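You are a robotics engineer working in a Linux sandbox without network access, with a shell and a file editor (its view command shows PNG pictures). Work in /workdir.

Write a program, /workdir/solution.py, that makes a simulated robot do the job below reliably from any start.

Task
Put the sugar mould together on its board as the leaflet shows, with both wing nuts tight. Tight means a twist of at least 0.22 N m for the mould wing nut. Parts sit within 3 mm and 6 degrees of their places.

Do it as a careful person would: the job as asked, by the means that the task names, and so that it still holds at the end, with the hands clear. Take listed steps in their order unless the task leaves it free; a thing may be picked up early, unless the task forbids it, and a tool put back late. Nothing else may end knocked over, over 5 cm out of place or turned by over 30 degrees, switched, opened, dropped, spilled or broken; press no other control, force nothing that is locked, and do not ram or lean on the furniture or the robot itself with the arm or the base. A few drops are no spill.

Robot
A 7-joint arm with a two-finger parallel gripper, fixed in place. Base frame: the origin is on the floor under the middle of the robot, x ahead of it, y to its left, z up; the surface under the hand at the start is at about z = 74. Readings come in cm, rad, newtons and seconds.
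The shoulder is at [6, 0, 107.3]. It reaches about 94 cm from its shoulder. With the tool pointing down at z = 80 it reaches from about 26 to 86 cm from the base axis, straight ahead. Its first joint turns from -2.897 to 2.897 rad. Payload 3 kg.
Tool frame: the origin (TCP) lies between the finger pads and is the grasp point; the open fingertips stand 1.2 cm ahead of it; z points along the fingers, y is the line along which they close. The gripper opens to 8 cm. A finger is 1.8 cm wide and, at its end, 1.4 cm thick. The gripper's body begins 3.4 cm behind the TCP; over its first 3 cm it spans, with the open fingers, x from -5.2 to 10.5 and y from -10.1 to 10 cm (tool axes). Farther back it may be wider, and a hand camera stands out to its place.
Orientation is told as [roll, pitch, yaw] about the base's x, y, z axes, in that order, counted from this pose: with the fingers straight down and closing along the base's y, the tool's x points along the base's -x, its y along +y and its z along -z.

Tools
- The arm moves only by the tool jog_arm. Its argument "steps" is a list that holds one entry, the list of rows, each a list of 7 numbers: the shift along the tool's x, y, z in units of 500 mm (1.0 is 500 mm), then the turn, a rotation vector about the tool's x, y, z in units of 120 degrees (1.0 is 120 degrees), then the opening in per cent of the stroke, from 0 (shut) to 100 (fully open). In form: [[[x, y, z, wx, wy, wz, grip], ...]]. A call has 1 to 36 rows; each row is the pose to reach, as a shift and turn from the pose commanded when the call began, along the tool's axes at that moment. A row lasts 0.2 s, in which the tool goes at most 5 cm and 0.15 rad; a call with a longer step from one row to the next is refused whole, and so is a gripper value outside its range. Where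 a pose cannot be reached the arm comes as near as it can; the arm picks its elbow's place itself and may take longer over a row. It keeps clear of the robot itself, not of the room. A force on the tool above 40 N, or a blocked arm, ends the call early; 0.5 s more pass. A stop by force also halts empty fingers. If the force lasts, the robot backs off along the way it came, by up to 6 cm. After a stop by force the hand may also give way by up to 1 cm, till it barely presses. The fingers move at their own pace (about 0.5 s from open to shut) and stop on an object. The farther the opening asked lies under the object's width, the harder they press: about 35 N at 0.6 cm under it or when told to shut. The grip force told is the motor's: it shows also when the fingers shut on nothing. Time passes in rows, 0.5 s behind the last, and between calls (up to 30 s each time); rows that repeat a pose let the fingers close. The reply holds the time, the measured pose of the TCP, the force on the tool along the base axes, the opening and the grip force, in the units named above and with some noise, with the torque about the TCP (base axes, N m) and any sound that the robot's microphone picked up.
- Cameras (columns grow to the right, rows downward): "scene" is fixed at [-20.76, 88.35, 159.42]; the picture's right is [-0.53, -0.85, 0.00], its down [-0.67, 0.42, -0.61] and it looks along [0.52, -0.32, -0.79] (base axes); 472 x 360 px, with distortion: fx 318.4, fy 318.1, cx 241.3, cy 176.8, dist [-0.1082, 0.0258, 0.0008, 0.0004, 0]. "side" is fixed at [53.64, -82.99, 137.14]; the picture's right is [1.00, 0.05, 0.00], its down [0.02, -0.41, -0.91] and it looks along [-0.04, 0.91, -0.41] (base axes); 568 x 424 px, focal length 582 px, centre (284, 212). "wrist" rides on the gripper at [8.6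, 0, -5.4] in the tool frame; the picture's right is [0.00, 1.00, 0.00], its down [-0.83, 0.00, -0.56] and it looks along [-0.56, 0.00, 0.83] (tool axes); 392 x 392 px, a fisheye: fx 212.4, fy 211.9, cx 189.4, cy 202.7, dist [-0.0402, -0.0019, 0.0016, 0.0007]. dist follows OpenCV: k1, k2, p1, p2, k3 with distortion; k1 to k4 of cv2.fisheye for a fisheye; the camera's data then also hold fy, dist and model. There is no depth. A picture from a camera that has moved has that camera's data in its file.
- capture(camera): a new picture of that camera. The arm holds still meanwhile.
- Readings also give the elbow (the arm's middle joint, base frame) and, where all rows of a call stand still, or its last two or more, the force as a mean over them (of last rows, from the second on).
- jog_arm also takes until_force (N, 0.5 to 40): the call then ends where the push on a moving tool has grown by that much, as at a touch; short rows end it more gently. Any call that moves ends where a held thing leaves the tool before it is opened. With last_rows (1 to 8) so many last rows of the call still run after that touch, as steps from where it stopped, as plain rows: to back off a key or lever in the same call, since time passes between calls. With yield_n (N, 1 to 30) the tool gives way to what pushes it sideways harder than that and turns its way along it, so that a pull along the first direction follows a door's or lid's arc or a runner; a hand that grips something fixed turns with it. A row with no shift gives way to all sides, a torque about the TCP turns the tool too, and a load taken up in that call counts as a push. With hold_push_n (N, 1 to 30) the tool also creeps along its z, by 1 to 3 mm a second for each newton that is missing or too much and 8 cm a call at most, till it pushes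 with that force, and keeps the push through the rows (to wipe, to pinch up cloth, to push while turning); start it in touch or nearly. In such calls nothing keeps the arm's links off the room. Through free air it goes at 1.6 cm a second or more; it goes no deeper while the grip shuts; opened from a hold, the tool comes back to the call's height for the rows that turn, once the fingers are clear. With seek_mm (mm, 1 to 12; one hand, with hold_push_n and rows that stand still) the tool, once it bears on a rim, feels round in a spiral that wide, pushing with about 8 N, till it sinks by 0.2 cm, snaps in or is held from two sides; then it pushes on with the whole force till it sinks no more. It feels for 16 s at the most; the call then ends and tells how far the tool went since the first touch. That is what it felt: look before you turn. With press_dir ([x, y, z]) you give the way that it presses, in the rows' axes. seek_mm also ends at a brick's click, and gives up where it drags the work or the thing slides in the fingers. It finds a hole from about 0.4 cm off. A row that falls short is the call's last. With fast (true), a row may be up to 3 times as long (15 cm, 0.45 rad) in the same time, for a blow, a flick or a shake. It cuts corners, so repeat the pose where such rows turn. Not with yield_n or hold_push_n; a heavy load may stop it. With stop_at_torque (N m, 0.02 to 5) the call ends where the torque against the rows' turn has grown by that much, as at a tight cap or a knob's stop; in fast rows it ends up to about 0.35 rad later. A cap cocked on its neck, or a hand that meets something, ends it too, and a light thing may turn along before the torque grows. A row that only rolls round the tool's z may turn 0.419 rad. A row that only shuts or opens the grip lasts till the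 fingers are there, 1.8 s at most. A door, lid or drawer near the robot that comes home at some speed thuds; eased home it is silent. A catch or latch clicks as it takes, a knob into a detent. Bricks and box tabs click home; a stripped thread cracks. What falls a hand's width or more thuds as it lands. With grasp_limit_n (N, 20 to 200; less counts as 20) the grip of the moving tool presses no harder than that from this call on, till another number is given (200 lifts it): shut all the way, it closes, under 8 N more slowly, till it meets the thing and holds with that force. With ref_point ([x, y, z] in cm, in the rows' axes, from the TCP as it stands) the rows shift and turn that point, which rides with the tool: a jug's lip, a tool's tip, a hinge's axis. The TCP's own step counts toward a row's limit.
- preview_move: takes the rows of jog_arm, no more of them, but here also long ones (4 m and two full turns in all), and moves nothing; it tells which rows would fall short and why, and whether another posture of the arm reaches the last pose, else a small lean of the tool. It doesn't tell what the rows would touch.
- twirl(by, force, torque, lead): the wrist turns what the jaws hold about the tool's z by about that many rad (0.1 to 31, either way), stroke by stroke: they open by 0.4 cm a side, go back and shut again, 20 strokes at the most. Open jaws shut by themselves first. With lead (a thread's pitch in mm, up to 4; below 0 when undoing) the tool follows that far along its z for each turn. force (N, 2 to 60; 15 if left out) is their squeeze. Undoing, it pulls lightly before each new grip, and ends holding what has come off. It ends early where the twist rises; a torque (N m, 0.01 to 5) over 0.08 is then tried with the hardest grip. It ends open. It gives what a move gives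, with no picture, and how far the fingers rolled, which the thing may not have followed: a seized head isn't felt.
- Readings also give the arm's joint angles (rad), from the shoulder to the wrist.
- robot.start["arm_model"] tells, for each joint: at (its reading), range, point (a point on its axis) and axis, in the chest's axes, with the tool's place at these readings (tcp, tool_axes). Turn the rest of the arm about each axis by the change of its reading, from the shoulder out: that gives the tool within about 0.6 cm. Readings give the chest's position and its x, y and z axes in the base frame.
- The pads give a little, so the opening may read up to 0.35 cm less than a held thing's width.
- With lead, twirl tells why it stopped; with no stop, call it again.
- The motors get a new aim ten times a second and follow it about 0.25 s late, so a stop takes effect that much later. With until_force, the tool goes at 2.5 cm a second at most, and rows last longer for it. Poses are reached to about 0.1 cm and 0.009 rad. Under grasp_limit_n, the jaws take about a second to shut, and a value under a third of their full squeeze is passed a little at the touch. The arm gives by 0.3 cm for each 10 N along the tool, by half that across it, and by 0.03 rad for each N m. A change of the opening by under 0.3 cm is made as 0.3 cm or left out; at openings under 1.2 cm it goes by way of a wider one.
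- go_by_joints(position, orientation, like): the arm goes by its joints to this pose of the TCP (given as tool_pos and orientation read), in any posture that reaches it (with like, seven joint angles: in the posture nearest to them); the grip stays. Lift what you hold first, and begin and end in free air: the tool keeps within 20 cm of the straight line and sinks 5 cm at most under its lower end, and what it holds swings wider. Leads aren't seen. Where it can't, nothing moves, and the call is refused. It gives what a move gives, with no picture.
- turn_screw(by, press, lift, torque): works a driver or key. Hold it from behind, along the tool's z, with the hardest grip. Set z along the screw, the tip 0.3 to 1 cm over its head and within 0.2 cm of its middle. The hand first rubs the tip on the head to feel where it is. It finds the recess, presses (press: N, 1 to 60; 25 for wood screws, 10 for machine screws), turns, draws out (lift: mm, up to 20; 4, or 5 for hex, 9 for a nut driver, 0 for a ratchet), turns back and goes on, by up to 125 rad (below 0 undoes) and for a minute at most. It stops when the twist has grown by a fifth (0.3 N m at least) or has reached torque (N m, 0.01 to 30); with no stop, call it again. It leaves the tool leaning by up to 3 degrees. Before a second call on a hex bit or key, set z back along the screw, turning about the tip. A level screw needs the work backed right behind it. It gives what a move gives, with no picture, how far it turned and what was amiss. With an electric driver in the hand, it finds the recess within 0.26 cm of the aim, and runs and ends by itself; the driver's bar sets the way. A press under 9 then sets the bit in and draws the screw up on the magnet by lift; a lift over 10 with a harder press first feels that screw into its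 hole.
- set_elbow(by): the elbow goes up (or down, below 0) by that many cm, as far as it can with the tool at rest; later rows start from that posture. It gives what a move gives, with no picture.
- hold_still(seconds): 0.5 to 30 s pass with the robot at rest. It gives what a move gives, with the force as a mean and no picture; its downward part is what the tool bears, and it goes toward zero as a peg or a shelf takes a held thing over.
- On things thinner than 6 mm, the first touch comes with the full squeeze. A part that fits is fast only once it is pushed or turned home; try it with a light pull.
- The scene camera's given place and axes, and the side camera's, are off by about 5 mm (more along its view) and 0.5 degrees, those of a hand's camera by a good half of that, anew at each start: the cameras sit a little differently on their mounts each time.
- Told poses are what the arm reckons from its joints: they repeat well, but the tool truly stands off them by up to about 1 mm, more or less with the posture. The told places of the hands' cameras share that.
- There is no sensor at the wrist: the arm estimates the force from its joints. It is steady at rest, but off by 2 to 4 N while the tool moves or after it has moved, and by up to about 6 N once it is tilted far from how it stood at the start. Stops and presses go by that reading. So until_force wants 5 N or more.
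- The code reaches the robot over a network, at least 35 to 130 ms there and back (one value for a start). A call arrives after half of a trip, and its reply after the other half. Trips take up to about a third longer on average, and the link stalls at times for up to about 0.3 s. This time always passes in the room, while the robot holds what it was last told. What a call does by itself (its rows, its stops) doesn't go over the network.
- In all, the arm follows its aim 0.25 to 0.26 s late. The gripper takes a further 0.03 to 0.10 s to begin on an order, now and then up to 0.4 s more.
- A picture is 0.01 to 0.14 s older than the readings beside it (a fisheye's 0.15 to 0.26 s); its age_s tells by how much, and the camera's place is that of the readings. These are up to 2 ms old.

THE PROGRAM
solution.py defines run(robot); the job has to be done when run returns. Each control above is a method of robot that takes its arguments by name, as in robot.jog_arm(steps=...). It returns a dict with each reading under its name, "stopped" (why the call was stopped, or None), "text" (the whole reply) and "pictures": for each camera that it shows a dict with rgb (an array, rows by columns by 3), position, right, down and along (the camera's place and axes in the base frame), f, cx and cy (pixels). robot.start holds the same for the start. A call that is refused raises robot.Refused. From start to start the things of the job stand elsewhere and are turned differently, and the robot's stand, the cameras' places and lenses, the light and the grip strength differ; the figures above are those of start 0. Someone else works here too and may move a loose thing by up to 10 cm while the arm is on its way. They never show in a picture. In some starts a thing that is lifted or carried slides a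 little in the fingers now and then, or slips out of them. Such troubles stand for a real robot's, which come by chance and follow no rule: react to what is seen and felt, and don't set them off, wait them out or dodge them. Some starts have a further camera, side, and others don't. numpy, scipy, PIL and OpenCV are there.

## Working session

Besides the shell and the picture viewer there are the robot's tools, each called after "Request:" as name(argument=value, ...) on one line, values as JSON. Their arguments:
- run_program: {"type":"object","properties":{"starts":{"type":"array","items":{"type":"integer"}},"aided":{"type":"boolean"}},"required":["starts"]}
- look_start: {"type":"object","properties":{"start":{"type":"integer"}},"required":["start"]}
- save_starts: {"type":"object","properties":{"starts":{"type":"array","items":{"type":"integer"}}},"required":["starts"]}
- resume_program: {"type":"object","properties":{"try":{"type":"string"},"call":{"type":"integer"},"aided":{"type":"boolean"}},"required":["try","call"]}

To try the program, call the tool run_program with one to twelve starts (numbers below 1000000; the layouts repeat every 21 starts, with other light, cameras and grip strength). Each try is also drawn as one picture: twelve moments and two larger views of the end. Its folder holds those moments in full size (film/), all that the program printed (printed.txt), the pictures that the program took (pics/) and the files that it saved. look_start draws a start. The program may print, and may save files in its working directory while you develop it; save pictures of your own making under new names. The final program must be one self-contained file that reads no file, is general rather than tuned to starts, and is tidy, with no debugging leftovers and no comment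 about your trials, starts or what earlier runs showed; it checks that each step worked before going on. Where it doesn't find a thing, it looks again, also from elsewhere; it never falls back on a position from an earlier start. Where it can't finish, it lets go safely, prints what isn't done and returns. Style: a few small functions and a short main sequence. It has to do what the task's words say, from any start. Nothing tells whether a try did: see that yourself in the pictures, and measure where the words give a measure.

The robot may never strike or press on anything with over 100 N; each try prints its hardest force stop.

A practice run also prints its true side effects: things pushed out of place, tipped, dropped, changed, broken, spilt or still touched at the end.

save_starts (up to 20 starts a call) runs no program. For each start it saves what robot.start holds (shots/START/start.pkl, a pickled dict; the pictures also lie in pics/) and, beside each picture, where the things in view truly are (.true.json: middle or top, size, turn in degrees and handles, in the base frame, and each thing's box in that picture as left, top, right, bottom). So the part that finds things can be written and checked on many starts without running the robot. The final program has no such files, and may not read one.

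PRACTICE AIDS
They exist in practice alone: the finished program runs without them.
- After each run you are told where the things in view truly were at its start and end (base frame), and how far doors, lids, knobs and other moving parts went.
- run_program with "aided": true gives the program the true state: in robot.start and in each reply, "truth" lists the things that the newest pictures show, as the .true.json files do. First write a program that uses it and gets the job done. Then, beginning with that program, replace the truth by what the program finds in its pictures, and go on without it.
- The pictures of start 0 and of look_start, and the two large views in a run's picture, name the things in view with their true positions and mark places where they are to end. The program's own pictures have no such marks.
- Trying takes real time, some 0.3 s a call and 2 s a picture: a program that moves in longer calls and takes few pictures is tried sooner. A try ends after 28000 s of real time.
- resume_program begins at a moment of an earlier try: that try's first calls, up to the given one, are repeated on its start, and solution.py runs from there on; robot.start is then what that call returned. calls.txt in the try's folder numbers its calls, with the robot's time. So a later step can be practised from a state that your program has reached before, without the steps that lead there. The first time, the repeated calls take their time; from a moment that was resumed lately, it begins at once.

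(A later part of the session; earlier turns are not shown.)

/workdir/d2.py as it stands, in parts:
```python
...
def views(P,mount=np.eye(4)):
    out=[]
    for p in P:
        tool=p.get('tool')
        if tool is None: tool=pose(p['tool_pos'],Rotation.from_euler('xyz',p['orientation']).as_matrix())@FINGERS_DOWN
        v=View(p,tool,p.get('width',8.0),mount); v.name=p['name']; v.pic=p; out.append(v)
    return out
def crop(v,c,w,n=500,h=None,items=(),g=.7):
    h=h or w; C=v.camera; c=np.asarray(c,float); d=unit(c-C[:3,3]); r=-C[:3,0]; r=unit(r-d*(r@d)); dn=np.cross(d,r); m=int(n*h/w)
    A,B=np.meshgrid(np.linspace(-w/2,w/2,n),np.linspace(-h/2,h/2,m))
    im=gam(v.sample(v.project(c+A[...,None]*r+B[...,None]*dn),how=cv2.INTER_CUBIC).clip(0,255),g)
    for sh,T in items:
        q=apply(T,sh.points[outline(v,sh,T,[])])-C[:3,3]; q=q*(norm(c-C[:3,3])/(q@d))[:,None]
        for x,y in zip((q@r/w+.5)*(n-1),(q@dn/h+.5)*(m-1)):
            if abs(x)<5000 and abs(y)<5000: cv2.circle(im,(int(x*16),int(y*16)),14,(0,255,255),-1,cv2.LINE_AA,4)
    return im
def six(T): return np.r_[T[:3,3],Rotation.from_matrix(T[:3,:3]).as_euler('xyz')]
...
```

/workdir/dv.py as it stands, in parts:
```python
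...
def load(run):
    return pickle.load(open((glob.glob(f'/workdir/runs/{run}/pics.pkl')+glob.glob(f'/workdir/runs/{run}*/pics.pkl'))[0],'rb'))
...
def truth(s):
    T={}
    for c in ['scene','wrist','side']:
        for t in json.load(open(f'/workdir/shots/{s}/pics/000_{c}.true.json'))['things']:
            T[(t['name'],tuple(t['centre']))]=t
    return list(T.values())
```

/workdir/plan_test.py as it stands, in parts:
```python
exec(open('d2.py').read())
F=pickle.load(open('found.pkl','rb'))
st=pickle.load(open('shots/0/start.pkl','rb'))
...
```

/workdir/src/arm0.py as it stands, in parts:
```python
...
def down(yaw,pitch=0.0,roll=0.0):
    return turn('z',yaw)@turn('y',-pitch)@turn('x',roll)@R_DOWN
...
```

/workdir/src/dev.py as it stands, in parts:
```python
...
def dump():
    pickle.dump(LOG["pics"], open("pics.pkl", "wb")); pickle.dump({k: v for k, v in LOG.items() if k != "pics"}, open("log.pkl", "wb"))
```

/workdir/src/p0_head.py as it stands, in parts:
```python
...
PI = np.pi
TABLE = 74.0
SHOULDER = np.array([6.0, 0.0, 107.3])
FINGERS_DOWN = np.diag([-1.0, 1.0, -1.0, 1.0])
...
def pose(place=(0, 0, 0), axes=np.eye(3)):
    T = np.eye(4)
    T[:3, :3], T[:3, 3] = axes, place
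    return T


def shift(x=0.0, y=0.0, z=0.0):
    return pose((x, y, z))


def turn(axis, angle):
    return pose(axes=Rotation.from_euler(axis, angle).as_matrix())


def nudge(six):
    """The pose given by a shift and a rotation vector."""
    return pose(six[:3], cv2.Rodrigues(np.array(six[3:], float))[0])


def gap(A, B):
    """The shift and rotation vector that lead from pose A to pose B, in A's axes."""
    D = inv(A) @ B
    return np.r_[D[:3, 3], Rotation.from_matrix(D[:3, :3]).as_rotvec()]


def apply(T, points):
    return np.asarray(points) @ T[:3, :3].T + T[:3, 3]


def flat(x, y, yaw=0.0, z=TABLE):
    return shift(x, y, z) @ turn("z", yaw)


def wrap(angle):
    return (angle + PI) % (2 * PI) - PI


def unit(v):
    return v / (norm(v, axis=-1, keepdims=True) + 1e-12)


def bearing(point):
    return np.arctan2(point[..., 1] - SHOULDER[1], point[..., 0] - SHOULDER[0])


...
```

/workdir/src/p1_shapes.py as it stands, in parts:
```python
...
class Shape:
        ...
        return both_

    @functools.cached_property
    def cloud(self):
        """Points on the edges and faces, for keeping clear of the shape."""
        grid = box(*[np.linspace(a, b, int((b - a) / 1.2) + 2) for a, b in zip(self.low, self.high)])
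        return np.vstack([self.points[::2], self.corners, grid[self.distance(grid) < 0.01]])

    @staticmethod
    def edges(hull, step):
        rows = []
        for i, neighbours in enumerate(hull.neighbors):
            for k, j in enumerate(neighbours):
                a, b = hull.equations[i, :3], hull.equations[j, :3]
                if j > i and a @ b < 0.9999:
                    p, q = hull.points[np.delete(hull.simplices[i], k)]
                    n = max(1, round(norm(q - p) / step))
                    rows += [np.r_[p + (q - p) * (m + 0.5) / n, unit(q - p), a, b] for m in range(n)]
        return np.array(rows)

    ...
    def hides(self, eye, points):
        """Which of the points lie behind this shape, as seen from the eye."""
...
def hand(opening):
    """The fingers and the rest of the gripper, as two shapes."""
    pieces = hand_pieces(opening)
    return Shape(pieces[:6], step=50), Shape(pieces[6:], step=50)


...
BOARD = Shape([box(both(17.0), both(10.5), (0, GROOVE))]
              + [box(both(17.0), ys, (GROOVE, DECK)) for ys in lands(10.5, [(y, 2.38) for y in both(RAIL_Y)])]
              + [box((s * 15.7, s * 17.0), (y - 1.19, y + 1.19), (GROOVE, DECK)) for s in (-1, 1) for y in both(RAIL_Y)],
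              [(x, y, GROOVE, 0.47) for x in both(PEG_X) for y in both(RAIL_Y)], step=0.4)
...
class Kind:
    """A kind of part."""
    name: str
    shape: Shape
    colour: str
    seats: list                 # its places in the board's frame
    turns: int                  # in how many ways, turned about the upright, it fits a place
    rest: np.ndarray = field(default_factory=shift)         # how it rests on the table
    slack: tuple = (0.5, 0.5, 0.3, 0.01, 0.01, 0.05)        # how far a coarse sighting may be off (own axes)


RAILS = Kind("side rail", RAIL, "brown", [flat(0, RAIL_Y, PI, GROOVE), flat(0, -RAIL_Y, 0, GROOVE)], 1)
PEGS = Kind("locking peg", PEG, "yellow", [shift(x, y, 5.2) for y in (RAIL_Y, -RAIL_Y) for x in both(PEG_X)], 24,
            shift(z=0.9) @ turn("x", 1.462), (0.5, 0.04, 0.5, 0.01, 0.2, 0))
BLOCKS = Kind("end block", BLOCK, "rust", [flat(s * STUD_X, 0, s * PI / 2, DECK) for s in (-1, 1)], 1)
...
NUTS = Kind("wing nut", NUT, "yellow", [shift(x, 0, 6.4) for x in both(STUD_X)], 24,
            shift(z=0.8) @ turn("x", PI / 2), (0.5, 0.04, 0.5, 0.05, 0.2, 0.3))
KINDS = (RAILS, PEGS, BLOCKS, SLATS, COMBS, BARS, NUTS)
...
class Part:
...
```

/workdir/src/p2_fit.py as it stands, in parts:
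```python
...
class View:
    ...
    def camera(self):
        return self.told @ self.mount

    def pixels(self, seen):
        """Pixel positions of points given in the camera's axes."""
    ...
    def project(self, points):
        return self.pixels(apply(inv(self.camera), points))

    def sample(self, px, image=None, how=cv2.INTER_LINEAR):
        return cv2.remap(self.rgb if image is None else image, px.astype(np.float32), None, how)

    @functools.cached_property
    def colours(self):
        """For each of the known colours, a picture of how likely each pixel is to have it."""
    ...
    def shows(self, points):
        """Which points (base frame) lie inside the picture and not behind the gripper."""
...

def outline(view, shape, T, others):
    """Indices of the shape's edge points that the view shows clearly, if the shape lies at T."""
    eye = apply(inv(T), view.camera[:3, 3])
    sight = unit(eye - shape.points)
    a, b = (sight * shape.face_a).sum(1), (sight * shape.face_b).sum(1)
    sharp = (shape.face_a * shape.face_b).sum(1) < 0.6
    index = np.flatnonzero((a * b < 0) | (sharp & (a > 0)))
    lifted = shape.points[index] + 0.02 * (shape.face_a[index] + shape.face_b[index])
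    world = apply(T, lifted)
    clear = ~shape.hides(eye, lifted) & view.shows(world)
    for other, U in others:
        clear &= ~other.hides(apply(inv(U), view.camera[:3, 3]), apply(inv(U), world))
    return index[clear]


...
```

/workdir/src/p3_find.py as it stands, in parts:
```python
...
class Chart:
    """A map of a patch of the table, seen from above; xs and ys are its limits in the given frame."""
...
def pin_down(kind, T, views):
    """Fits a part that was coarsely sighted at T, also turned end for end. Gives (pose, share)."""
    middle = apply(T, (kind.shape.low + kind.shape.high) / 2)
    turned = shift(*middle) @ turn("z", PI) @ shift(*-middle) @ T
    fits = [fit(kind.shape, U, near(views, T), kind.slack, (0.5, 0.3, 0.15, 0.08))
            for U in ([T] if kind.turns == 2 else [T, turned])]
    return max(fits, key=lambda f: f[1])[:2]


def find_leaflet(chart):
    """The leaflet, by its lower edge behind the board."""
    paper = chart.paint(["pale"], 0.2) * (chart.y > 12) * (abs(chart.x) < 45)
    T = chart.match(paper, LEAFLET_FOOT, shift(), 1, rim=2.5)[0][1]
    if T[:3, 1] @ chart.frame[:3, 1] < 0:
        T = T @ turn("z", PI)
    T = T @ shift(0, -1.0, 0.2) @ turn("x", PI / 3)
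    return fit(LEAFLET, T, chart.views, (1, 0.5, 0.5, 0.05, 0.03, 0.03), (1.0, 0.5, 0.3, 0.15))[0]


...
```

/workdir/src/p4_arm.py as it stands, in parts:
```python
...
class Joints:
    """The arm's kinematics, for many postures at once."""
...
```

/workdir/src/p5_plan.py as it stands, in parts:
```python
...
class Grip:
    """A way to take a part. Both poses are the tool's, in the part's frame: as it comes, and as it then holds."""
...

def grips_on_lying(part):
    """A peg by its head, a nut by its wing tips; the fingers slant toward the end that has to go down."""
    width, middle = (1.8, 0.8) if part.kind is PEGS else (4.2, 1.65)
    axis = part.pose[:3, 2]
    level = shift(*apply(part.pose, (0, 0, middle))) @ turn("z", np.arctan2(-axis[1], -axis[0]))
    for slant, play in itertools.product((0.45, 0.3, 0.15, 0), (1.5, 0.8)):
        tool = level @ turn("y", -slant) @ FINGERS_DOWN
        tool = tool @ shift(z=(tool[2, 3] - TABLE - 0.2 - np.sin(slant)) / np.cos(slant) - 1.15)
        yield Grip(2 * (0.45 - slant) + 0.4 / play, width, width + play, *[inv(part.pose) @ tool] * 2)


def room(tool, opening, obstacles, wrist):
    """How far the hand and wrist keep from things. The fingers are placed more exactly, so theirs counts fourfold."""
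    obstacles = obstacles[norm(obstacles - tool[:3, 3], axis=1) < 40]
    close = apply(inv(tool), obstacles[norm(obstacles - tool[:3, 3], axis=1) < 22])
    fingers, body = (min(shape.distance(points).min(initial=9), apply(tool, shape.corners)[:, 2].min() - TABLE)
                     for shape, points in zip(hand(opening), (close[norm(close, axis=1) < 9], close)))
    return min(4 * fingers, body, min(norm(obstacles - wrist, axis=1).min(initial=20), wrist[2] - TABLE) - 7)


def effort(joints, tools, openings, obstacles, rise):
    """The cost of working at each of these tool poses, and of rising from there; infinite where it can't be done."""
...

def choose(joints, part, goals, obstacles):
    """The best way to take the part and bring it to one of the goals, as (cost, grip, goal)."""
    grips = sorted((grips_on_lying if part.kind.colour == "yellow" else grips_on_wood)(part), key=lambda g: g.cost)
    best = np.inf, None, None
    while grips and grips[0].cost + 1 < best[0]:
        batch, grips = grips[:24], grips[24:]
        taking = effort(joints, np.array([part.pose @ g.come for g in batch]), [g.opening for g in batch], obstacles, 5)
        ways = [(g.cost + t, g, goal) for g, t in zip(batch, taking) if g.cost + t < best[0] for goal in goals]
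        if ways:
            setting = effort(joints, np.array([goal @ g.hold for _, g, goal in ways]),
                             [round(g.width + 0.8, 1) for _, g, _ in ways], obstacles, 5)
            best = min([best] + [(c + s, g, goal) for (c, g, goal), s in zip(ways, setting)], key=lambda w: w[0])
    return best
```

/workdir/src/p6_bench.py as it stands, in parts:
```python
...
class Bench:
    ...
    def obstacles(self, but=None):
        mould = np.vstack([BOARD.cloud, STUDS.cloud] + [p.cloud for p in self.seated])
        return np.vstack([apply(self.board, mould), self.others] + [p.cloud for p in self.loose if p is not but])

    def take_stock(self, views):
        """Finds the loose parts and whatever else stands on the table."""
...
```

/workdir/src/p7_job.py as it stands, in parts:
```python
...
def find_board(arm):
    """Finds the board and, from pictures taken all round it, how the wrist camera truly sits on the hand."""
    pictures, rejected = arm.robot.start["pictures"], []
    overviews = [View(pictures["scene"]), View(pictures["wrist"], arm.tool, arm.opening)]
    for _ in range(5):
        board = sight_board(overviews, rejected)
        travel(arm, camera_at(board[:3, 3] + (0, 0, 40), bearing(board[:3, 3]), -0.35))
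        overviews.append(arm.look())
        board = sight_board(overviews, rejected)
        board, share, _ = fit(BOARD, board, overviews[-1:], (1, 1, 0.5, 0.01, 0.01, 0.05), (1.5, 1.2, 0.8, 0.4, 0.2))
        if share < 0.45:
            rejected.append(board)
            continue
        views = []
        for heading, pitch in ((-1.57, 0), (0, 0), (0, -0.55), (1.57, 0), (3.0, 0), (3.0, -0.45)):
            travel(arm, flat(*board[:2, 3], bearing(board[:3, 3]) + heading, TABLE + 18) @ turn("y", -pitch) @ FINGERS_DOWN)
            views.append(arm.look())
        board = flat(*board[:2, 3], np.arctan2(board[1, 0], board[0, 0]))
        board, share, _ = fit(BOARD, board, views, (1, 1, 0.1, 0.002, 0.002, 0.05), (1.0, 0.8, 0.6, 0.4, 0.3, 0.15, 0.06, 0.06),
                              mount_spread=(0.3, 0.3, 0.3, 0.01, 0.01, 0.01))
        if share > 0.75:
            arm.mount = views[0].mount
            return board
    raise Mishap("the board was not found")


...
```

View /workdir/v/a.jpg

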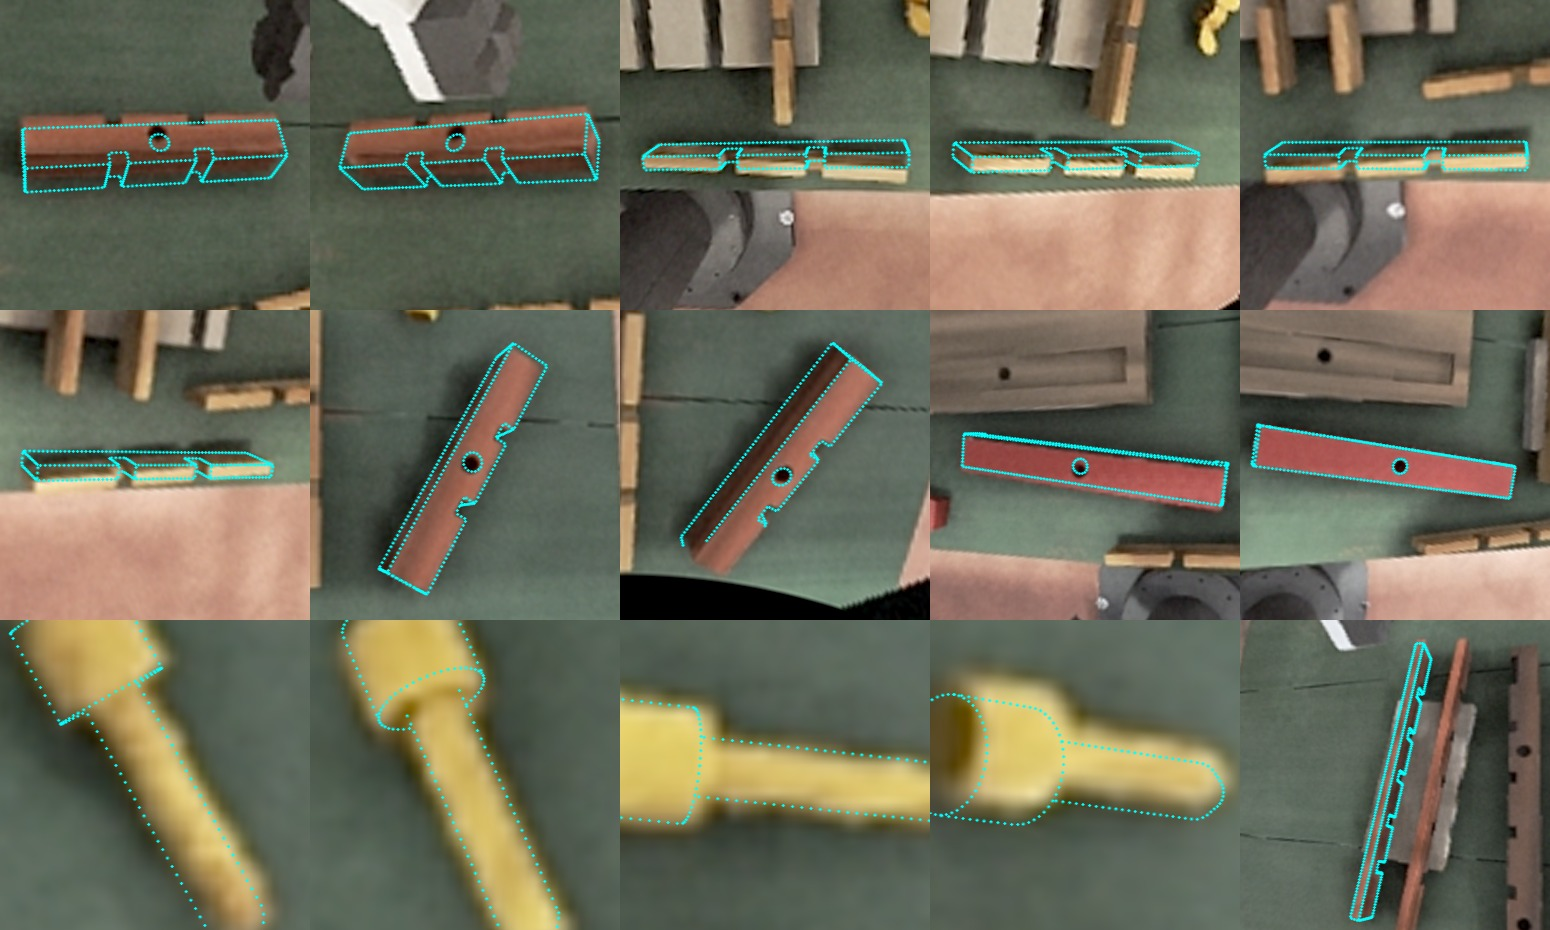

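```bash
cd /workdir; python - <<'E'
s=open('src/p2_fit.py').read()
s=s[:s.index('def outline(')]+'''def outline(view, shape, T, others=(), outer=False):
    """Indices of the shape's edge points that the view shows, if the shape lies at T. outer: its silhouette only."""
    eye = apply(inv(T), view.camera[:3, 3])
    sight = unit(eye - shape.points)
    a, b = (sight * shape.face_a).sum(1), (sight * shape.face_b).sum(1)
    crease = ((shape.face_a * shape.face_b).sum(1) < 0.6) & (a > 0)
    index = np.flatnonzero((a * b < 0) | (crease & (not outer)))
    lifted = shape.points[index] + 0.02 * (shape.face_a[index] + shape.face_b[index])
    index, lifted = (x[view.shows(apply(T, lifted))] for x in (index, lifted))
    clear = ~shape.hides(eye, lifted - 50 * outer * sight[index])
    for other, U in others:
        clear &= ~other.hides(apply(inv(U), view.camera[:3, 3]), apply(inv(U) @ T, lifted))
    return index[clear]


def find_edges(view, shape, T, index, reach, ground=()):
    """Looks across each edge, within reach (cm), for the sharpest change of colour or for where the ground begins.

    Gives the edge points, the picture's normals there, the pixels found and the contrast.
    """
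    points = shape.points[index]
    px = view.project(apply(T, points))
    along = unit(view.project(apply(T, points + 0.02 * shape.tangents[index])) - px)
    across = along[:, ::-1] * [1, -1]
    outward = view.project(apply(T, points + 0.02 * (shape.face_a + shape.face_b)[index])) - px
    across[(across * outward).sum(1) < 0] *= -1
    span = np.clip(reach * view.focal[0] / norm(apply(T, points) - view.camera[:3, 3], axis=1), 1.6, 20)
    steps = np.arange(-np.ceil(span.max()) - 2, np.ceil(span.max()) + 2.1, 0.5)
    ray = px[:, None] + steps[:, None] * across[:, None]
    image = sum(view.colours[colour] for colour in ground) if ground else view.rgb
    profile = sum(view.sample(ray + s * along[:, None], image, cv2.INTER_CUBIC) for s in (-0.8, 0, 0.8)) / 3
    slope = ndimage.gaussian_filter1d(profile, 1.2, axis=1, order=1) * 2
    if ground:
        slope = slope * (slope > 0.1)
    else:
        slope = np.sqrt((slope ** 2).sum(2) + 3 * ((slope - slope.mean(2, keepdims=True)) ** 2).sum(2))
        slope /= profile.mean((1, 2))[:, None] + 15
    peak = (slope >= np.roll(slope, 1, 1)) & (slope > np.roll(slope, -1, 1)) & (abs(steps) <= span[:, None])
    merit = np.sqrt(slope) * peak * np.exp(-0.7 * (steps / span[:, None]) ** 2)
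    best, rows = merit.argmax(1).clip(1, len(steps) - 2), np.arange(len(px))
    left, top, right = (slope[rows, best + d] for d in (-1, 0, 1))
    offset = steps[best] + 0.25 * ((left - right) / (left - 2 * top + right - 1e-9)).clip(-1, 1)
    contrast = top * (merit.max(1) > 0)
    pairs = cKDTree(px).query_pairs(6, output_type="ndarray")
    i, j = np.r_[pairs, pairs[:, ::-1]].T
    apart = abs(((px[j] - px[i]) * across[i]).sum(1))
    contrast[i[(apart > 0.5) & (apart < 2.2) & (abs((along[i] * along[j]).sum(1)) > 0.97)]] *= 0.2
    return points, across, px + offset[:, None] * across, contrast


def fit(shape, T, views, spread, reaches=(0.3, 0.15, 0.06), others=(), ground=(), mount_spread=(0,) * 6):
    """Moves the shape from pose T till its edges lie on those in the views. Gives the pose and the share that do.

    spread is how far each of the six freedoms (shape's axes) may be off. With ground, the longer reaches look for
    the shape's silhouette against these colours. With mount_spread the views' camera mount is fitted too.
    """
    spread, state, mounts = np.r_[spread, mount_spread], np.zeros(12), [view.mount for view in views]
    free = np.flatnonzero(spread)

    def misses(state):
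        placed, moved = T @ nudge(state[:6]), nudge(state[6:])
        return np.concatenate([((view.pixels(apply(inv(view.told @ mount @ moved) @ placed, p)) - px) * n).sum(1)
                               for view, mount, (p, n, px, _) in found])

    for reach in reaches:
        placed, found, against = T @ nudge(state[:6]), [], ground if reach > 0.35 else ()
        for view, mount in zip(views, mounts):
            index = outline(view, shape, placed, others, bool(against))
            if len(index) > 5:
                found.append((view, mount, find_edges(view, shape, placed, index, reach, against)))
        if not found:
            return T, 0.0
        contrast = np.concatenate([edges[3] for _, _, edges in found])
        trust = np.clip(contrast / 0.25, 0, 1) ** 2
        for _ in range(4):
            miss = misses(state)
            J = np.array([misses(state + 1e-4 * np.eye(12)[k]) - miss for k in free]).T / 1e-4
            scale = max(0.3, 4 * reach, 1.2 * np.median(abs(miss[trust >= min(0.1, trust.max())])))
            weight = trust / (1 + (miss / (1.5 * scale)) ** 2) ** 2 / (3 * scale) ** 2
            H = J.T @ (J * weight[:, None]) + np.diag(spread[free] ** -2.0)
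            state[free] -= np.linalg.solve(H, J.T @ (weight * miss) + state[free] / spread[free] ** 2)
        for view, mount in zip(views, mounts):
            view.mount = mount @ nudge(state[6:])
    return T @ nudge(state[:6]), np.mean((abs(misses(state)) < 0.7) & (contrast > 0.05))
'''
s=s.replace('''    def sample(self, px, image=None, how=cv2.INTER_LINEAR):
        return cv2.remap(self.rgb if image is None else image, px.astype(np.float32), None, how)
''','''    @staticmethod
    def sample(px, image, how=cv2.INTER_LINEAR):
        return cv2.remap(image, px.astype(np.float32), None, how)
''')
open('src/p2_fit.py','w').write(s)
s=open('d2.py').read()
s=s.replace(',how=cv2.INTER_CUBIC)',',v.rgb,cv2.INTER_CUBIC)')
open('d2.py','w').write(s)
s=open('src/p3_find.py').read()
s=s.replace('''kind.slack, (0.5, 0.3, 0.15, 0.08))''','''kind.slack, (1.0, 0.5, 0.2, 0.08), ground=("table", "pale"))''').replace("key=lambda f: f[1])[:2]","key=lambda f: f[1])")
s=s.replace("(1.0, 0.5, 0.3, 0.15))[0]",'(1.5, 0.8, 0.4, 0.15), ground=["table"])[0]')
open('src/p3_find.py','w').write(s)
s=open('src/p1_shapes.py').read()
s=s.replace("slack: tuple = (0.5, 0.5, 0.3, 0.01, 0.01, 0.05)","slack: tuple = (0.5, 0.5, 0.1, 0.005, 0.005, 0.05)")
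open('src/p1_shapes.py','w').write(s)
s=open('src/p7_job.py').read()
s=s.replace('''board, share, _ = fit(BOARD, board, overviews[-1:], (1, 1, 0.5, 0.01, 0.01, 0.05), (1.5, 1.2, 0.8, 0.4, 0.2))''','''board, share = fit(BOARD, board, overviews[-1:], (1, 1, 0.5, 0.01, 0.01, 0.05), (2, 1, 0.5, 0.2), ground=["table"])''')
s=s.replace('''board, share, _ = fit(BOARD, board, views, (1, 1, 0.1, 0.002, 0.002, 0.05), (1.0, 0.8, 0.6, 0.4, 0.3, 0.15, 0.06, 0.06),
                              mount_spread=(0.3, 0.3, 0.3, 0.01, 0.01, 0.01))''','''board, share = fit(BOARD, board, views, (1, 1, 0.1, 0.002, 0.002, 0.05), (2, 1, 0.5, 0.3, 0.15, 0.06, 0.06),
                           ground=["table"], mount_spread=(0.3, 0.3, 0.3, 0.01, 0.01, 0.01))''').replace("if share > 0.75","if share > 0.8")
open('src/p7_job.py','w').write(s)
E
cat > find_test.py <<'E'
exec(open('d2.py').read())
cal=pickle.load(open('cal.pkl','rb')); rng=np.random.default_rng(0); out={}
for s in map(int,sys.argv[2:]):
    old=os.path.exists(f'runs/007_start{s}'); P=load(f'007_start{s}') if old else load(f'009_start{s}'); Pc,Ps=(P[10:],P[:10]) if old else (P[1:7],P[7:]); res=[]
    for k in range(3):
        V=views(Pc); T=cal[s][0]@nudge(np.r_[rng.normal(0,.6,2),0,0,0,rng.normal(0,.02)])
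        T,sh=fit(BOARD,T,V,(1,1,0.1,0.002,0.002,0.05),(2,1,0.5,0.3,0.15,0.06,0.06),ground=["table"],mount_spread=(0.3,0.3,0.3,0.01,0.01,0.01)); res.append(sh)
    m=V[0].mount; b=Bench(T); t0=time.time(); b.take_stock(views(Ps,m)); tr=truth(s); e=[]; flip=0
    for p in b.loose:
        sh=p.kind.shape; c=apply(p.pose,(sh.low+sh.high)/2); t=min(tr,key=lambda t:norm(c-t['centre']))
        if norm(c-t['centre'])<3:
            e.append(norm(c-t['centre']))
            if p.kind in (RAILS,BLOCKS): flip+=abs(wrap(np.arctan2(p.pose[1,0],p.pose[0,0])-np.radians(t['yaw']-(90 if p.kind is BLOCKS else 0))))>.1
    w=min(b.loose,key=lambda p:p.info[1])
    print(s,np.round(res,2),len(b.loose),len(e),'err %.2f flips %d'%(max(e),flip),w.kind.name,'%.2f'%w.info[1],'leaf',six(inv(T)@find_leaflet(Chart(views(Ps,m),T,(-66,66),(-23,40)))).round(1)[:4],flush=True)
    out[s]=((T,m),(T,b.others,[(KINDS.index(p.kind),p.pose) for p in b.loose]))
pickle.dump(out,open(sys.argv[1],'wb'))
E
(python find_test.py /tmp/f1 0 1 2 3 4 6 7 8 9 10 >/tmp/o1 & python find_test.py /tmp/f2 11 12 13 14 15 16 17 18 19 >/tmp/o2; wait); cat /tmp/o1 /tmp/o2
```

```text
0 [0.97 0.97 0.97] 19 16 err 0.18 flips 0 cross slat 0.68 leaf [-2.7 24.7  0.4  1.1]
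1 [0.97 0.97 0.97] 19 16 err 0.16 flips 0 locking peg 0.71 leaf [-10.7  21.7   0.4   1.1]
2 [0.96 0.96 0.96] 19 16 err 0.34 flips 0 cross slat 0.66 leaf [ 8.2 23.3  0.4  1.1]
3 [0.96 0.96 0.96] 19 16 err 0.23 flips 0 locking peg 0.68 leaf [-1.3 23.7  0.4  1.1]
4 [0.96 0.96 0.96] 19 16 err 0.25 flips 0 cross slat 0.68 leaf [-1.  25.5  0.3  1.1]
6 [0.97 0.97 0.97] 19 16 err 0.23 flips 0 long comb 0.73 leaf [-6.2 17.1  0.4  1.1]
7 [0.96 0.96 0.96] 19 16 err 0.22 flips 0 long comb 0.70 leaf [-4.3 24.1  0.3  1.1]
8 [0.97 0.97 0.97] 19 16 err 0.18 flips 0 locking peg 0.68 leaf [-3.3 24.9  0.4  1.1]
9 [0.96 0.96 0.96] 19 16 err 0.34 flips 0 wing nut 0.67 leaf [-9.  19.8  0.4  1.1]
10 [0.97 0.97 0.97] 19 16 err 0.30 flips 0 long comb 0.57 leaf [-3.6 21.3  0.4  1.1]
11 [0.96 0.96 0.96] 19 16 err 0.32 flips 0 cross slat 0.53 leaf [-14.1  17.7   0.5   1.1]
12 [0.95 0.95 0.95] 19 16 err 0.27 flips 0 cross slat 0.65 leaf [-0.6 24.3  0.2  1.1]
13 [0.98 0.98 0.98] 19 16 err 0.28 flips 0 long comb 0.69 leaf [10.8 25.4  0.3  1.1]
14 [0.97 0.97 0.97] 19 16 err 0.55 flips 0 wing nut 0.38 leaf [-7.7 20.2  0.8  1. ]
15 [0.94 0.94 0.94] 19 16 err 0.28 flips 0 long comb 0.54 leaf [-3.4 19.2  0.1  1.1]
16 [0.97 0.97 0.97] 19 16 err 0.25 flips 0 locking peg 0.65 leaf [-13.   21.7   0.4   1.1]
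17 [0.97 0.97 0.97] 19 16 err 0.15 flips 0 wing nut 0.70 leaf [-5.6 23.9  0.3  1.1]
18 [0.92 0.92 0.92] 19 16 err 2.31 flips 0 cross slat 0.36 leaf [-7.3 23.6  0.2  1.1]
19 [0.97 0.97 0.97] 19 16 err 0.24 flips 0 clamp bar 0.69 leaf [-7.8 21.5  0.3  1.1]
```

```bash
cd /workdir; cat > /tmp/a.py <<'E'
exec(open('d2.py').read())
out={**pickle.load(open('/tmp/f1','rb')),**pickle.load(open('/tmp/f2','rb'))}
pickle.dump({s:o[0] for s,o in out.items()},open('cal.pkl','wb')); pickle.dump({s:o[1] for s,o in out.items()},open('found.pkl','wb'))
for s in (14,13):
    B,m=out[s][0]; P=load(f'009_start{s}'); V=views(P,m); print(six(B),gap(np.eye(4),m),[P[0][k] for k in('f','fy','cx','cy','dist')])
    for v in V:
        T,sh=fit(BOARD,B,[v],[.3,.3,.3,.01,.01,.01],(.5,.3,.15,.06,.06),ground=['table'])
        if s==14 or V.index(v)%3==0: print('  ',gap(B,T),'%.2f'%sh,v.pic['age_s'],v.pic['q'].round(1))
E
python /tmp/a.py; head -c 600 runs/009_start14/calls.txt
```

```text
[31.491 48.29  73.887 -0.003 -0.003 -0.776] [-0.053 -0.09   0.007  0.003  0.006 -0.007] [212.4, 211.9, 189.4, 202.7, array([-0.04 , -0.002,  0.002,  0.001])]
   [ 0.2    0.028  0.016  0.    -0.    -0.002] 0.81 0.191 [ 0.9  0.4  0.3  1.5 -0.1  1.6  0.1]
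   [ 0.023  0.006 -0.025  0.    -0.001 -0.   ] 0.97 0.187 [ 0.9  0.2  0.2  2.2 -0.1  0.7  1.6]
   [-0.012 -0.011 -0.014 -0.001 -0.001  0.001] 0.98 0.21 [ 0.8  0.2  0.3  2.2 -0.1  0.7  0.1]
   [ 0.036  0.016 -0.012  0.001  0.003 -0.001] 0.99 0.204 [ 0.8  0.5  0.3  1.7 -0.1  1.5  0.1]
   [ 0.005 -0.001  0.031  0.002 -0.    -0.001] 0.98 0.184 [ 0.5  0.3  0.6  2.2 -0.2  0.7 -1.4]
   [-0.05   0.001  0.04   0.003  0.     0.001] 0.96 0.207 [ 0.3  0.3  0.8  2.2 -0.3  0.7 -2.8]
   [-0.022  0.015 -0.     0.003 -0.004 -0.   ] 0.96 0.201 [ 0.5  0.2  0.5  2.4 -0.9  0.1 -2.3]
   [-0.125 -0.506  0.033  0.003  0.003 -0.01 ] 0.73 0.196 [ 0.   0.3  0.2  1.9 -0.2  1.2 -0.4]
   [ 0.021 -0.038 -0.082 -0.002  0.004 -0.003] 0.65 0.189 [ 0.3  0.9  0.2  1.  -0.3  1.6 -0.3]
   [ 0.256 -0.318 -0.041 -0.001  0.002 -0.002] 0.81 0.183 [ 0.5  0.8  0.3  1.2 -0.2  1.5 -0. ]
   [-0.083 -0.305  0.129  0.     0.003 -0.002] 0.75 0.186 [ 0.3  0.1  0.3  2.2 -0.1  1.1 -0.1]
   [-0.043  0.001  0.048  0.002  0.003 -0.001] 0.80 0.191 [0.6 0.1 0.5 2.2 0.  1.1 0.3]
   [ 0.233 -0.001 -0.037  0.001 -0.    -0.002] 0.96 0.184 [ 0.7  0.8  0.4  1.2 -0.2  1.5  0.3]
   [ 0.28   0.269 -0.029  0.003 -0.003 -0.002] 0.82 0.179 [ 1.   0.9  0.4  1.  -0.2  1.5  0.6]
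   [ 0.003  0.361  0.077  0.002  0.    -0.001] 0.69 0.184 [ 1.   0.5  0.6  1.7 -0.1  1.2  0.7]
   [-0.221  0.261  0.334  0.009 -0.001  0.005] 0.64 0.198 [ 1.3  0.8  0.6  1.3 -0.2  1.3  1. ]
   [ 0.143  0.443  0.05   0.002 -0.002 -0.002] 0.78 0.183 [ 1.2  0.8  0.5  1.2 -0.2  1.4  0.8]
[34.965 45.047 74.111  0.002  0.001 -0.787] [ 0.221  0.305  0.689 -0.002  0.002 -0.007] [212.4, 211.9, 189.4, 202.7, array([-0.04 , -0.002,  0.002,  0.001])]
   [-0.005 -0.016 -0.023  0.003 -0.002  0.   ] 0.84 0.247 [ 0.7  0.4  0.3  1.5 -0.1  1.6  0.1]
   [ 0.005 -0.005  0.012  0.002  0.    -0.   ] 0.99 0.233 [ 0.7  0.5  0.3  1.8 -0.1  1.4  0.1]
   [-0.005 -0.007  0.005 -0.    -0.001  0.   ] 0.97 0.23 [ 0.4  0.1  0.5  2.5 -0.9  0.1 -2.3]
   [-0.031  0.024  0.017  0.001 -0.001 -0.   ] 0.84 0.247 [ 0.4  0.8  0.3  1.1 -0.3  1.5 -0. ]
   [-0.032  0.006  0.007 -0.    -0.001  0.   ] 0.93 0.245 [ 0.6  0.7  0.4  1.3 -0.2  1.5  0.3]
   [ 0.129 -0.054 -0.073 -0.003 -0.003  0.   ] 0.75 0.228 [ 1.2  0.8  0.6  1.3 -0.2  1.4  1. ]
1 4.9 s jog_arm
2 5.0 s capture
3 10.6 s jog_arm
4 10.8 s capture
5 15.2 s jog_arm
6 15.3 s capture
7 18.2 s jog_arm
8 18.3 s capture
9 22.9 s jog_arm
10 23.1 s capture
11 27.5 s jog_arm
12 27.6 s capture
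13 30.5 s jog_arm
14 30.6 s capture
15 39.0 s jog_arm
16 40.3 s jog_arm
17 40.4 s capture
18 43.6 s jog_arm
19 43.8 s capture
20 46.6 s jog_arm
21 46.7 s capture
22 50.2 s jog_arm
23 50.3 s capture
24 53.2 s jog_arm
25 53.3 s capture
26 56.5 s jog_arm
27 56.7 s capture
28 59.3 s jog_arm
29 59.4 s capture
30 62.3 s jog_arm
31 62.4 s capture
32 65.3 s jog_arm
33 65.4 s capture
34 68.0 s jog_arm
```

```bash
cd /workdir; cat > /tmp/a.py <<'E'
exec(open('d2.py').read())
cal=pickle.load(open('cal.pkl','rb'))
for s in (14,13,6,9,15,18,2,10):
    old=os.path.exists(f'runs/007_start{s}'); P=load(f'007_start{s}') if old else load(f'009_start{s}'); Pc,Ps=(P[10:],P[:10]) if old else (P[1:7],P[7:])
    for PP in (Pc,Pc+Ps[3:4]+Ps[7:8],Pc+Ps):
        V=views(PP); T=flat(*cal[s][0][:2,3],six(cal[s][0])[5])
        T,sh=fit(BOARD,T,V,(1,1,0.1,0.002,0.002,0.05),(2,1,0.5,0.3,0.15,0.06,0.06),ground=["table"],mount_spread=(0.3,0.3,0.3,0.01,0.01,0.01))
        print(s,six(T),gap(np.eye(4),V[0].mount),'%.2f'%sh)
E
python /tmp/a.py
```

```text
14 [31.493 48.288 73.893 -0.002 -0.002 -0.776] [-0.051 -0.088  0.002  0.003  0.006 -0.007] 0.97
14 [31.494 48.294 73.858 -0.002 -0.001 -0.787] [-0.004 -0.105  0.047  0.003  0.002  0.003] 0.85
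14 [31.53  48.259 73.875 -0.002  0.    -0.79 ] [-0.033 -0.079  0.051  0.004  0.003  0.006] 0.82
13 [34.965 45.047 74.107  0.001  0.001 -0.787] [ 0.22   0.303  0.692 -0.002  0.002 -0.007] 0.98
13 [34.964 45.043 74.112  0.002  0.001 -0.786] [ 0.233  0.298  0.687 -0.002  0.002 -0.008] 0.90
13 [34.963 45.042 74.116  0.002  0.001 -0.785] [ 0.232  0.293  0.685 -0.003  0.002 -0.009] 0.86
6 [27.949 44.868 74.031  0.    -0.001 -0.789] [ 0.024  0.314  0.374 -0.003  0.002 -0.005] 0.97
6 [27.952 44.863 74.038  0.001 -0.001 -0.788] [ 0.02   0.323  0.372 -0.003  0.002 -0.005] 0.92
6 [27.955 44.855 74.049  0.001  0.    -0.788] [ 0.006  0.326  0.371 -0.003  0.003 -0.005] 0.88
9 [35.102 37.826 74.09   0.001 -0.001 -0.784] [ 0.4    0.258 -0.457  0.001  0.     0.003] 0.96
9 [35.105 37.822 74.093  0.002 -0.    -0.784] [ 0.401  0.266 -0.456  0.002 -0.     0.004] 0.89
9 [35.109 37.82  74.091  0.002 -0.    -0.786] [ 0.419  0.288 -0.455  0.003 -0.001  0.005] 0.86
15 [35.053 44.831 74.079  0.    -0.    -0.789] [ 0.012 -0.008 -0.454  0.003 -0.    -0.006] 0.94
15 [35.055 44.827 74.086  0.001 -0.    -0.787] [ 0.028 -0.007 -0.459  0.002 -0.    -0.008] 0.87
15 [35.052 44.828 74.088  0.001 -0.    -0.787] [ 0.045 -0.03  -0.464  0.001 -0.001 -0.009] 0.80
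18 [35.011 44.838 74.104  0.    -0.001 -0.789] [-0.15  -0.275  0.316  0.006 -0.005  0.001] 0.92
18 [35.024 44.822 74.106  0.001 -0.    -0.787] [-0.167 -0.268  0.318  0.007 -0.004 -0.   ] 0.86
18 [35.02  44.831 74.104  0.    -0.001 -0.786] [-0.179 -0.278  0.318  0.006 -0.004 -0.001] 0.80
2 [51.546 11.94  74.049 -0.002 -0.003 -1.57 ] [ 0.174  0.009 -0.299 -0.005 -0.001  0.003] 0.96
2 [51.548 11.928 74.045 -0.002 -0.003 -1.572] [ 0.145  0.005 -0.297 -0.005  0.     0.005] 0.88
2 [51.543 11.933 74.062 -0.002 -0.003 -1.572] [ 0.142 -0.036 -0.304 -0.007  0.     0.005] 0.83
10 [66.559  6.85  74.034  0.001 -0.002 -1.571] [-0.108  0.2    0.425  0.002 -0.004 -0.002] 0.97
10 [66.561  6.838 74.034  0.002 -0.002 -1.572] [-0.126  0.214  0.429  0.003 -0.004 -0.001] 0.90
10 [66.56   6.828 74.038  0.001 -0.001 -1.573] [-0.137  0.232  0.431  0.003 -0.004 -0.   ] 0.83
```

```bash
cd /workdir; cat > /tmp/a.py <<'E'
exec(open('d2.py').read())
cal=pickle.load(open('cal.pkl','rb'))
from scipy.optimize import least_squares
for s in (14,13,6,15,18,2,0,11):
    old=os.path.exists(f'runs/007_start{s}'); P=load(f'007_start{s}') if old else load(f'009_start{s}')
    B,m=cal[s]; V=views(P,m); D=[]
    for v in V:
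        T,sh=fit(BOARD,B,[v],[.3,.3,.3,.01,.01,.01],(.5,.3,.15,.06,.06),ground=['table'])
        idx=outline(v,BOARD,T)
        if len(idx)>50: D.append((v,find_edges(v,BOARD,T,idx,.06)))
    f0,c0,d0=V[0].focal.copy(),V[0].centre.copy(),V[0].dist.copy()
    def res(x,lens):
        R=[]
        for v,(p,n,px,c) in D:
            v.focal=f0*(1+lens*x[12]/100); v.centre=c0+lens*x[13:15]; v.dist=d0+lens*np.r_[x[15]/100,0,0,0,0,0,0,0,0]
            R.append(((v.pixels(apply(inv(v.told@m@nudge(x[6:12]))@B@nudge(x[:6]),p))-px)*n).sum(1)*np.clip(c/.25,0,1))
        return np.concatenate(R)
    for lens in (0,1):
        r=least_squares(res,np.zeros(16),args=(lens,),loss='cauchy',f_scale=.4,x_scale=[1,1,1,.03,.03,.03]*2+[1]*4)
        print(s,lens,'cost %.0f'%r.cost,six(B@nudge(r.x[:6]))[2:],gap(np.eye(4),m@nudge(r.x[6:12])),r.x[12:].round(2))
E
python /tmp/a.py
```

```text
14 0 cost 462 [73.876 -0.001 -0.    -0.79 ] [-0.034 -0.085  0.049  0.003  0.003  0.006] [0. 0. 0. 0.]
14 1 cost 443 [73.821 -0.003  0.    -0.79 ] [-0.033 -0.11  -0.087 -0.     0.001  0.006] [ 0.7  -0.48  0.63 -0.3 ]
13 0 cost 302 [74.12   0.003  0.001 -0.785] [ 0.228  0.293  0.682 -0.003  0.002 -0.009] [0. 0. 0. 0.]
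13 1 cost 296 [74.102  0.002  0.001 -0.785] [ 0.234  0.268  0.642 -0.002  0.005 -0.009] [ 0.28  0.57 -0.42 -0.22]
6 0 cost 310 [74.054  0.002 -0.    -0.788] [ 0.004  0.326  0.368 -0.003  0.003 -0.005] [0. 0. 0. 0.]
6 1 cost 302 [74.027  0.001 -0.    -0.788] [ 0.007  0.301  0.283 -0.002  0.004 -0.005] [ 0.44  0.33 -0.28 -0.23]
15 0 cost 328 [74.098  0.001 -0.    -0.787] [ 0.041 -0.034 -0.474  0.001 -0.001 -0.009] [0. 0. 0. 0.]
15 1 cost 321 [74.071  0.001 -0.    -0.786] [ 0.049 -0.05  -0.549  0.     0.003 -0.009] [ 0.4   0.85  0.13 -0.22]
18 0 cost 325 [74.106  0.001 -0.001 -0.786] [-0.184 -0.277  0.313  0.006 -0.003 -0.001] [0. 0. 0. 0.]
18 1 cost 322 [74.094  0.    -0.001 -0.786] [-0.169 -0.291  0.277  0.005  0.    -0.001] [ 0.21  0.84  0.21 -0.14]
2 0 cost 313 [74.065 -0.002 -0.003 -1.572] [ 0.144 -0.031 -0.303 -0.007  0.     0.005] [0. 0. 0. 0.]
2 1 cost 301 [74.021 -0.002 -0.003 -1.572] [ 0.155 -0.082 -0.425 -0.007  0.003  0.005] [ 0.69  0.68 -0.16 -0.42]
0 0 cost 311 [73.974  0.     0.001 -0.785] [-0.034 -0.136  0.281 -0.    -0.004  0.001] [0. 0. 0. 0.]
0 1 cost 302 [73.942 -0.     0.001 -0.784] [-0.024 -0.168  0.204 -0.003 -0.     0.001] [ 0.43  0.77  0.32 -0.25]
11 0 cost 330 [74.011  0.004 -0.001 -0.787] [ 0.259  0.023 -0.217  0.002  0.005  0.009] [0. 0. 0. 0.]
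11 1 cost 328 [74.006  0.004 -0.    -0.787] [ 0.267  0.007 -0.22   0.003  0.007  0.009] [ 0.08  0.47 -0.32 -0.12]
```

```bash
cd /workdir; python - <<'E'
s=open('src/p5_plan.py').read()
a=s.index('def grips_on_lying'); b=s.index('def room(')
s=s[:a]+'''def lying_grip(part, cost, middle, width, play, heading, slant, lean=0.0):
    """A grip at this point along a lying part's axis, with the fingertips just over the table."""
    axis = part.pose[:3, 2]
    level = shift(*apply(part.pose, (0, 0, middle))) @ turn("z", np.arctan2(-axis[1], -axis[0]) + heading)
    tool = level @ turn("x", lean) @ turn("y", -slant) @ FINGERS_DOWN
    lowest = apply(tool, hand(round(width + play, 1))[0].corners)[:, 2].min()
    tool = inv(part.pose) @ tool @ shift(z=(TABLE + 0.15 - lowest) / tool[2, 2])
    return Grip(cost + 0.4 / play, width, round(width + play, 1), tool, tool)


def grips_to_upend(part):
    """A peg by its head, a nut by its wing tips; the fingers slant toward the end that has to go down."""
    middle, width = (0.8, 1.8) if part.kind is PEGS else (1.65, 4.2)
    for slant, play in itertools.product((0.45, 0.3, 0.15, 0), (1.5, 0.8)):
        yield lying_grip(part, 2 * (0.45 - slant), middle, width, play, 0, slant)


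def grips_to_fetch(part):
    """Any grip that serves to carry a lying peg or nut: (cost, point on its axis, width, heading of the hand)."""
    holds = ([(0, 0.8, 1.8, 0), (0.7, -1.4, 0.9, 0), (1.0, -2.9, 0.9, 0), (1.5, -1.4, 6.0, PI / 2)] if part.kind is PEGS
             else [(0, 1.65, 4.2, 0), (1.0, 1.0, 2.3, PI / 2)])
    for (cost, middle, width, heading), end, slant, lean, play in itertools.product(
            holds, (0, PI), np.arange(-2, 5) * 0.18, (0, -0.15, 0.15) , (1.4, 0.7)):
        if not lean or width < 3:
            yield lying_grip(part, cost + 2 * abs(slant) + 10 * abs(lean), middle, width, play, heading + end, slant, lean)


'''+s[b:]
s=s.replace('''def choose(joints, part, goals, obstacles):''','''def choose(joints, part, grips, goals, obstacles):''')
s=s.replace('''    grips = sorted((grips_on_lying if part.kind.colour == "yellow" else grips_on_wood)(part), key=lambda g: g.cost)
    best = np.inf, None, None
''','''    grips, best = sorted(grips, key=lambda g: g.cost), (np.inf, None, None)
''')
s=s.replace("return min(4 * fingers, body","return min(5 * fingers, body").replace("counts fourfold","counts fivefold")
open('src/p5_plan.py','w').write(s)
E
cat > plan_test.py <<'E'
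exec(open('d2.py').read())
F=pickle.load(open('found.pkl','rb'))
st=pickle.load(open('shots/0/start.pkl','rb'))
J=Joints(st,pose(st['tool_pos'],Rotation.from_euler('xyz',st['orientation']).as_matrix())@FINGERS_DOWN)
def bench(s):
    B,o,L=F[s]; b=Bench(B); b.others=o; b.loose=[Part(KINDS[k],T) for k,T in L]; return b
def where(b,p): return '%s uv %s r %.0f yaw-rel %.0f'%(p.kind.name,apply(inv(b.board),p.pose[:3,3])[:2].round(1),norm(p.pose[:2,3]-SHOULDER[:2]),np.degrees(wrap(np.arctan2(*(-p.pose[1::-1,2] if p.kind.turns>2 else p.pose[1::-1,0]))-bearing(p.pose[:3,3]))))
for s in (map(int,sys.argv[1:]) if sys.argv[1:] else F):
    b=bench(s); B=b.board; line=''; t=time.time(); bad=[]
    for k in KINDS:
        for seat in k.seats:
            goals=[B@shift(z={PEGS:3.2,NUTS:1.2}.get(k,0))@seat@turn('z',2*PI*i/k.turns) for i in range(k.turns)]
            c,g,goal,p=min([(*choose(J,p,(grips_to_upend if k.turns>2 else grips_on_wood)(p),goals,b.obstacles(p)),p) for p in b.loose if p.kind is k],key=lambda w:w[0])
            if c>5 and k.turns>2:
                G=list(grips_to_fetch(p)); E=effort(J,np.array([p.pose@g.come for g in G]),[g.opening for g in G],b.obstacles(p),5)+[g.cost for g in G]
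                g=G[E.argmin()]; line+=' %s %.1f w%.1f'%(k.name.split()[1],E.min(),g.width); c=E.min()
            if c>5.5: bad.append('   %.1f '%c+where(b,p))
            b.loose.remove(p); b.seated.append(Part(k,seat))
    print(s,line,flush=True); print(*bad,sep='\n') if bad else 0
E
(python plan_test.py 0 1 2 3 4 6 7 8 9 10 >/tmp/o1 & python plan_test.py 11 12 13 14 15 16 17 18 19 >/tmp/o2; wait); cat /tmp/o1 /tmp/o2
```

```text
0  peg 2.1 w1.8 peg 3.0 w1.8 peg 4.5 w6.0 nut 2.8 w4.2
1  peg 3.3 w0.9 nut 3.1 w2.3
   5.7 end block uv [28.4 32.3] r 85 yaw-rel 113
2  peg 3.5 w6.0 nut 5.3 w2.3
3  peg 2.4 w1.8 peg 4.3 w1.8 nut 2.6 w4.2 nut 3.3 w4.2
4  peg 2.4 w1.8 nut 2.0 w4.2
6 
   inf side rail uv [-30.3  -2.6] r 65 yaw-rel -46
7  nut 3.1 w2.3
8  peg 2.8 w0.9 nut 3.5 w2.3
9  peg 2.1 w1.8 peg 3.2 w0.9 nut 4.0 w2.3
   5.8 clamp bar uv [-10.1 -17.1] r 34 yaw-rel 57
10  peg 3.1 w0.9 nut inf w4.2
   inf wing nut uv [ 0.2 14.2] r 75 yaw-rel -135
11  peg 4.1 w6.0 nut 3.5 w2.3
12  peg 2.8 w0.9 peg 3.2 w0.9 peg 4.1 w0.9 nut 2.5 w4.2
   6.1 end block uv [-6.3 17. ] r 71 yaw-rel -86
13  peg 3.1 w0.9 peg 2.8 w0.9 nut 3.4 w2.3
14  peg 2.1 w1.8
15  peg 2.7 w1.8 nut 2.4 w4.2 nut 3.6 w2.3
   5.5 clamp bar uv [-10.7 -16.8] r 42 yaw-rel -128
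16 
   inf side rail uv [-10.7  17.8] r 73 yaw-rel -108
17  peg 2.6 w1.8
   8.3 cross slat uv [  6.  -21.3] r 25 yaw-rel -106
18  peg 2.5 w1.8 peg 3.0 w0.9 nut 2.6 w4.2 nut 3.5 w2.3
   inf cross slat uv [30.6 32.4] r 87 yaw-rel -98
19  peg 3.4 w1.8 peg 4.1 w6.0
   5.9 clamp bar uv [ -9.8 -16.4] r 35 yaw-rel 58
```

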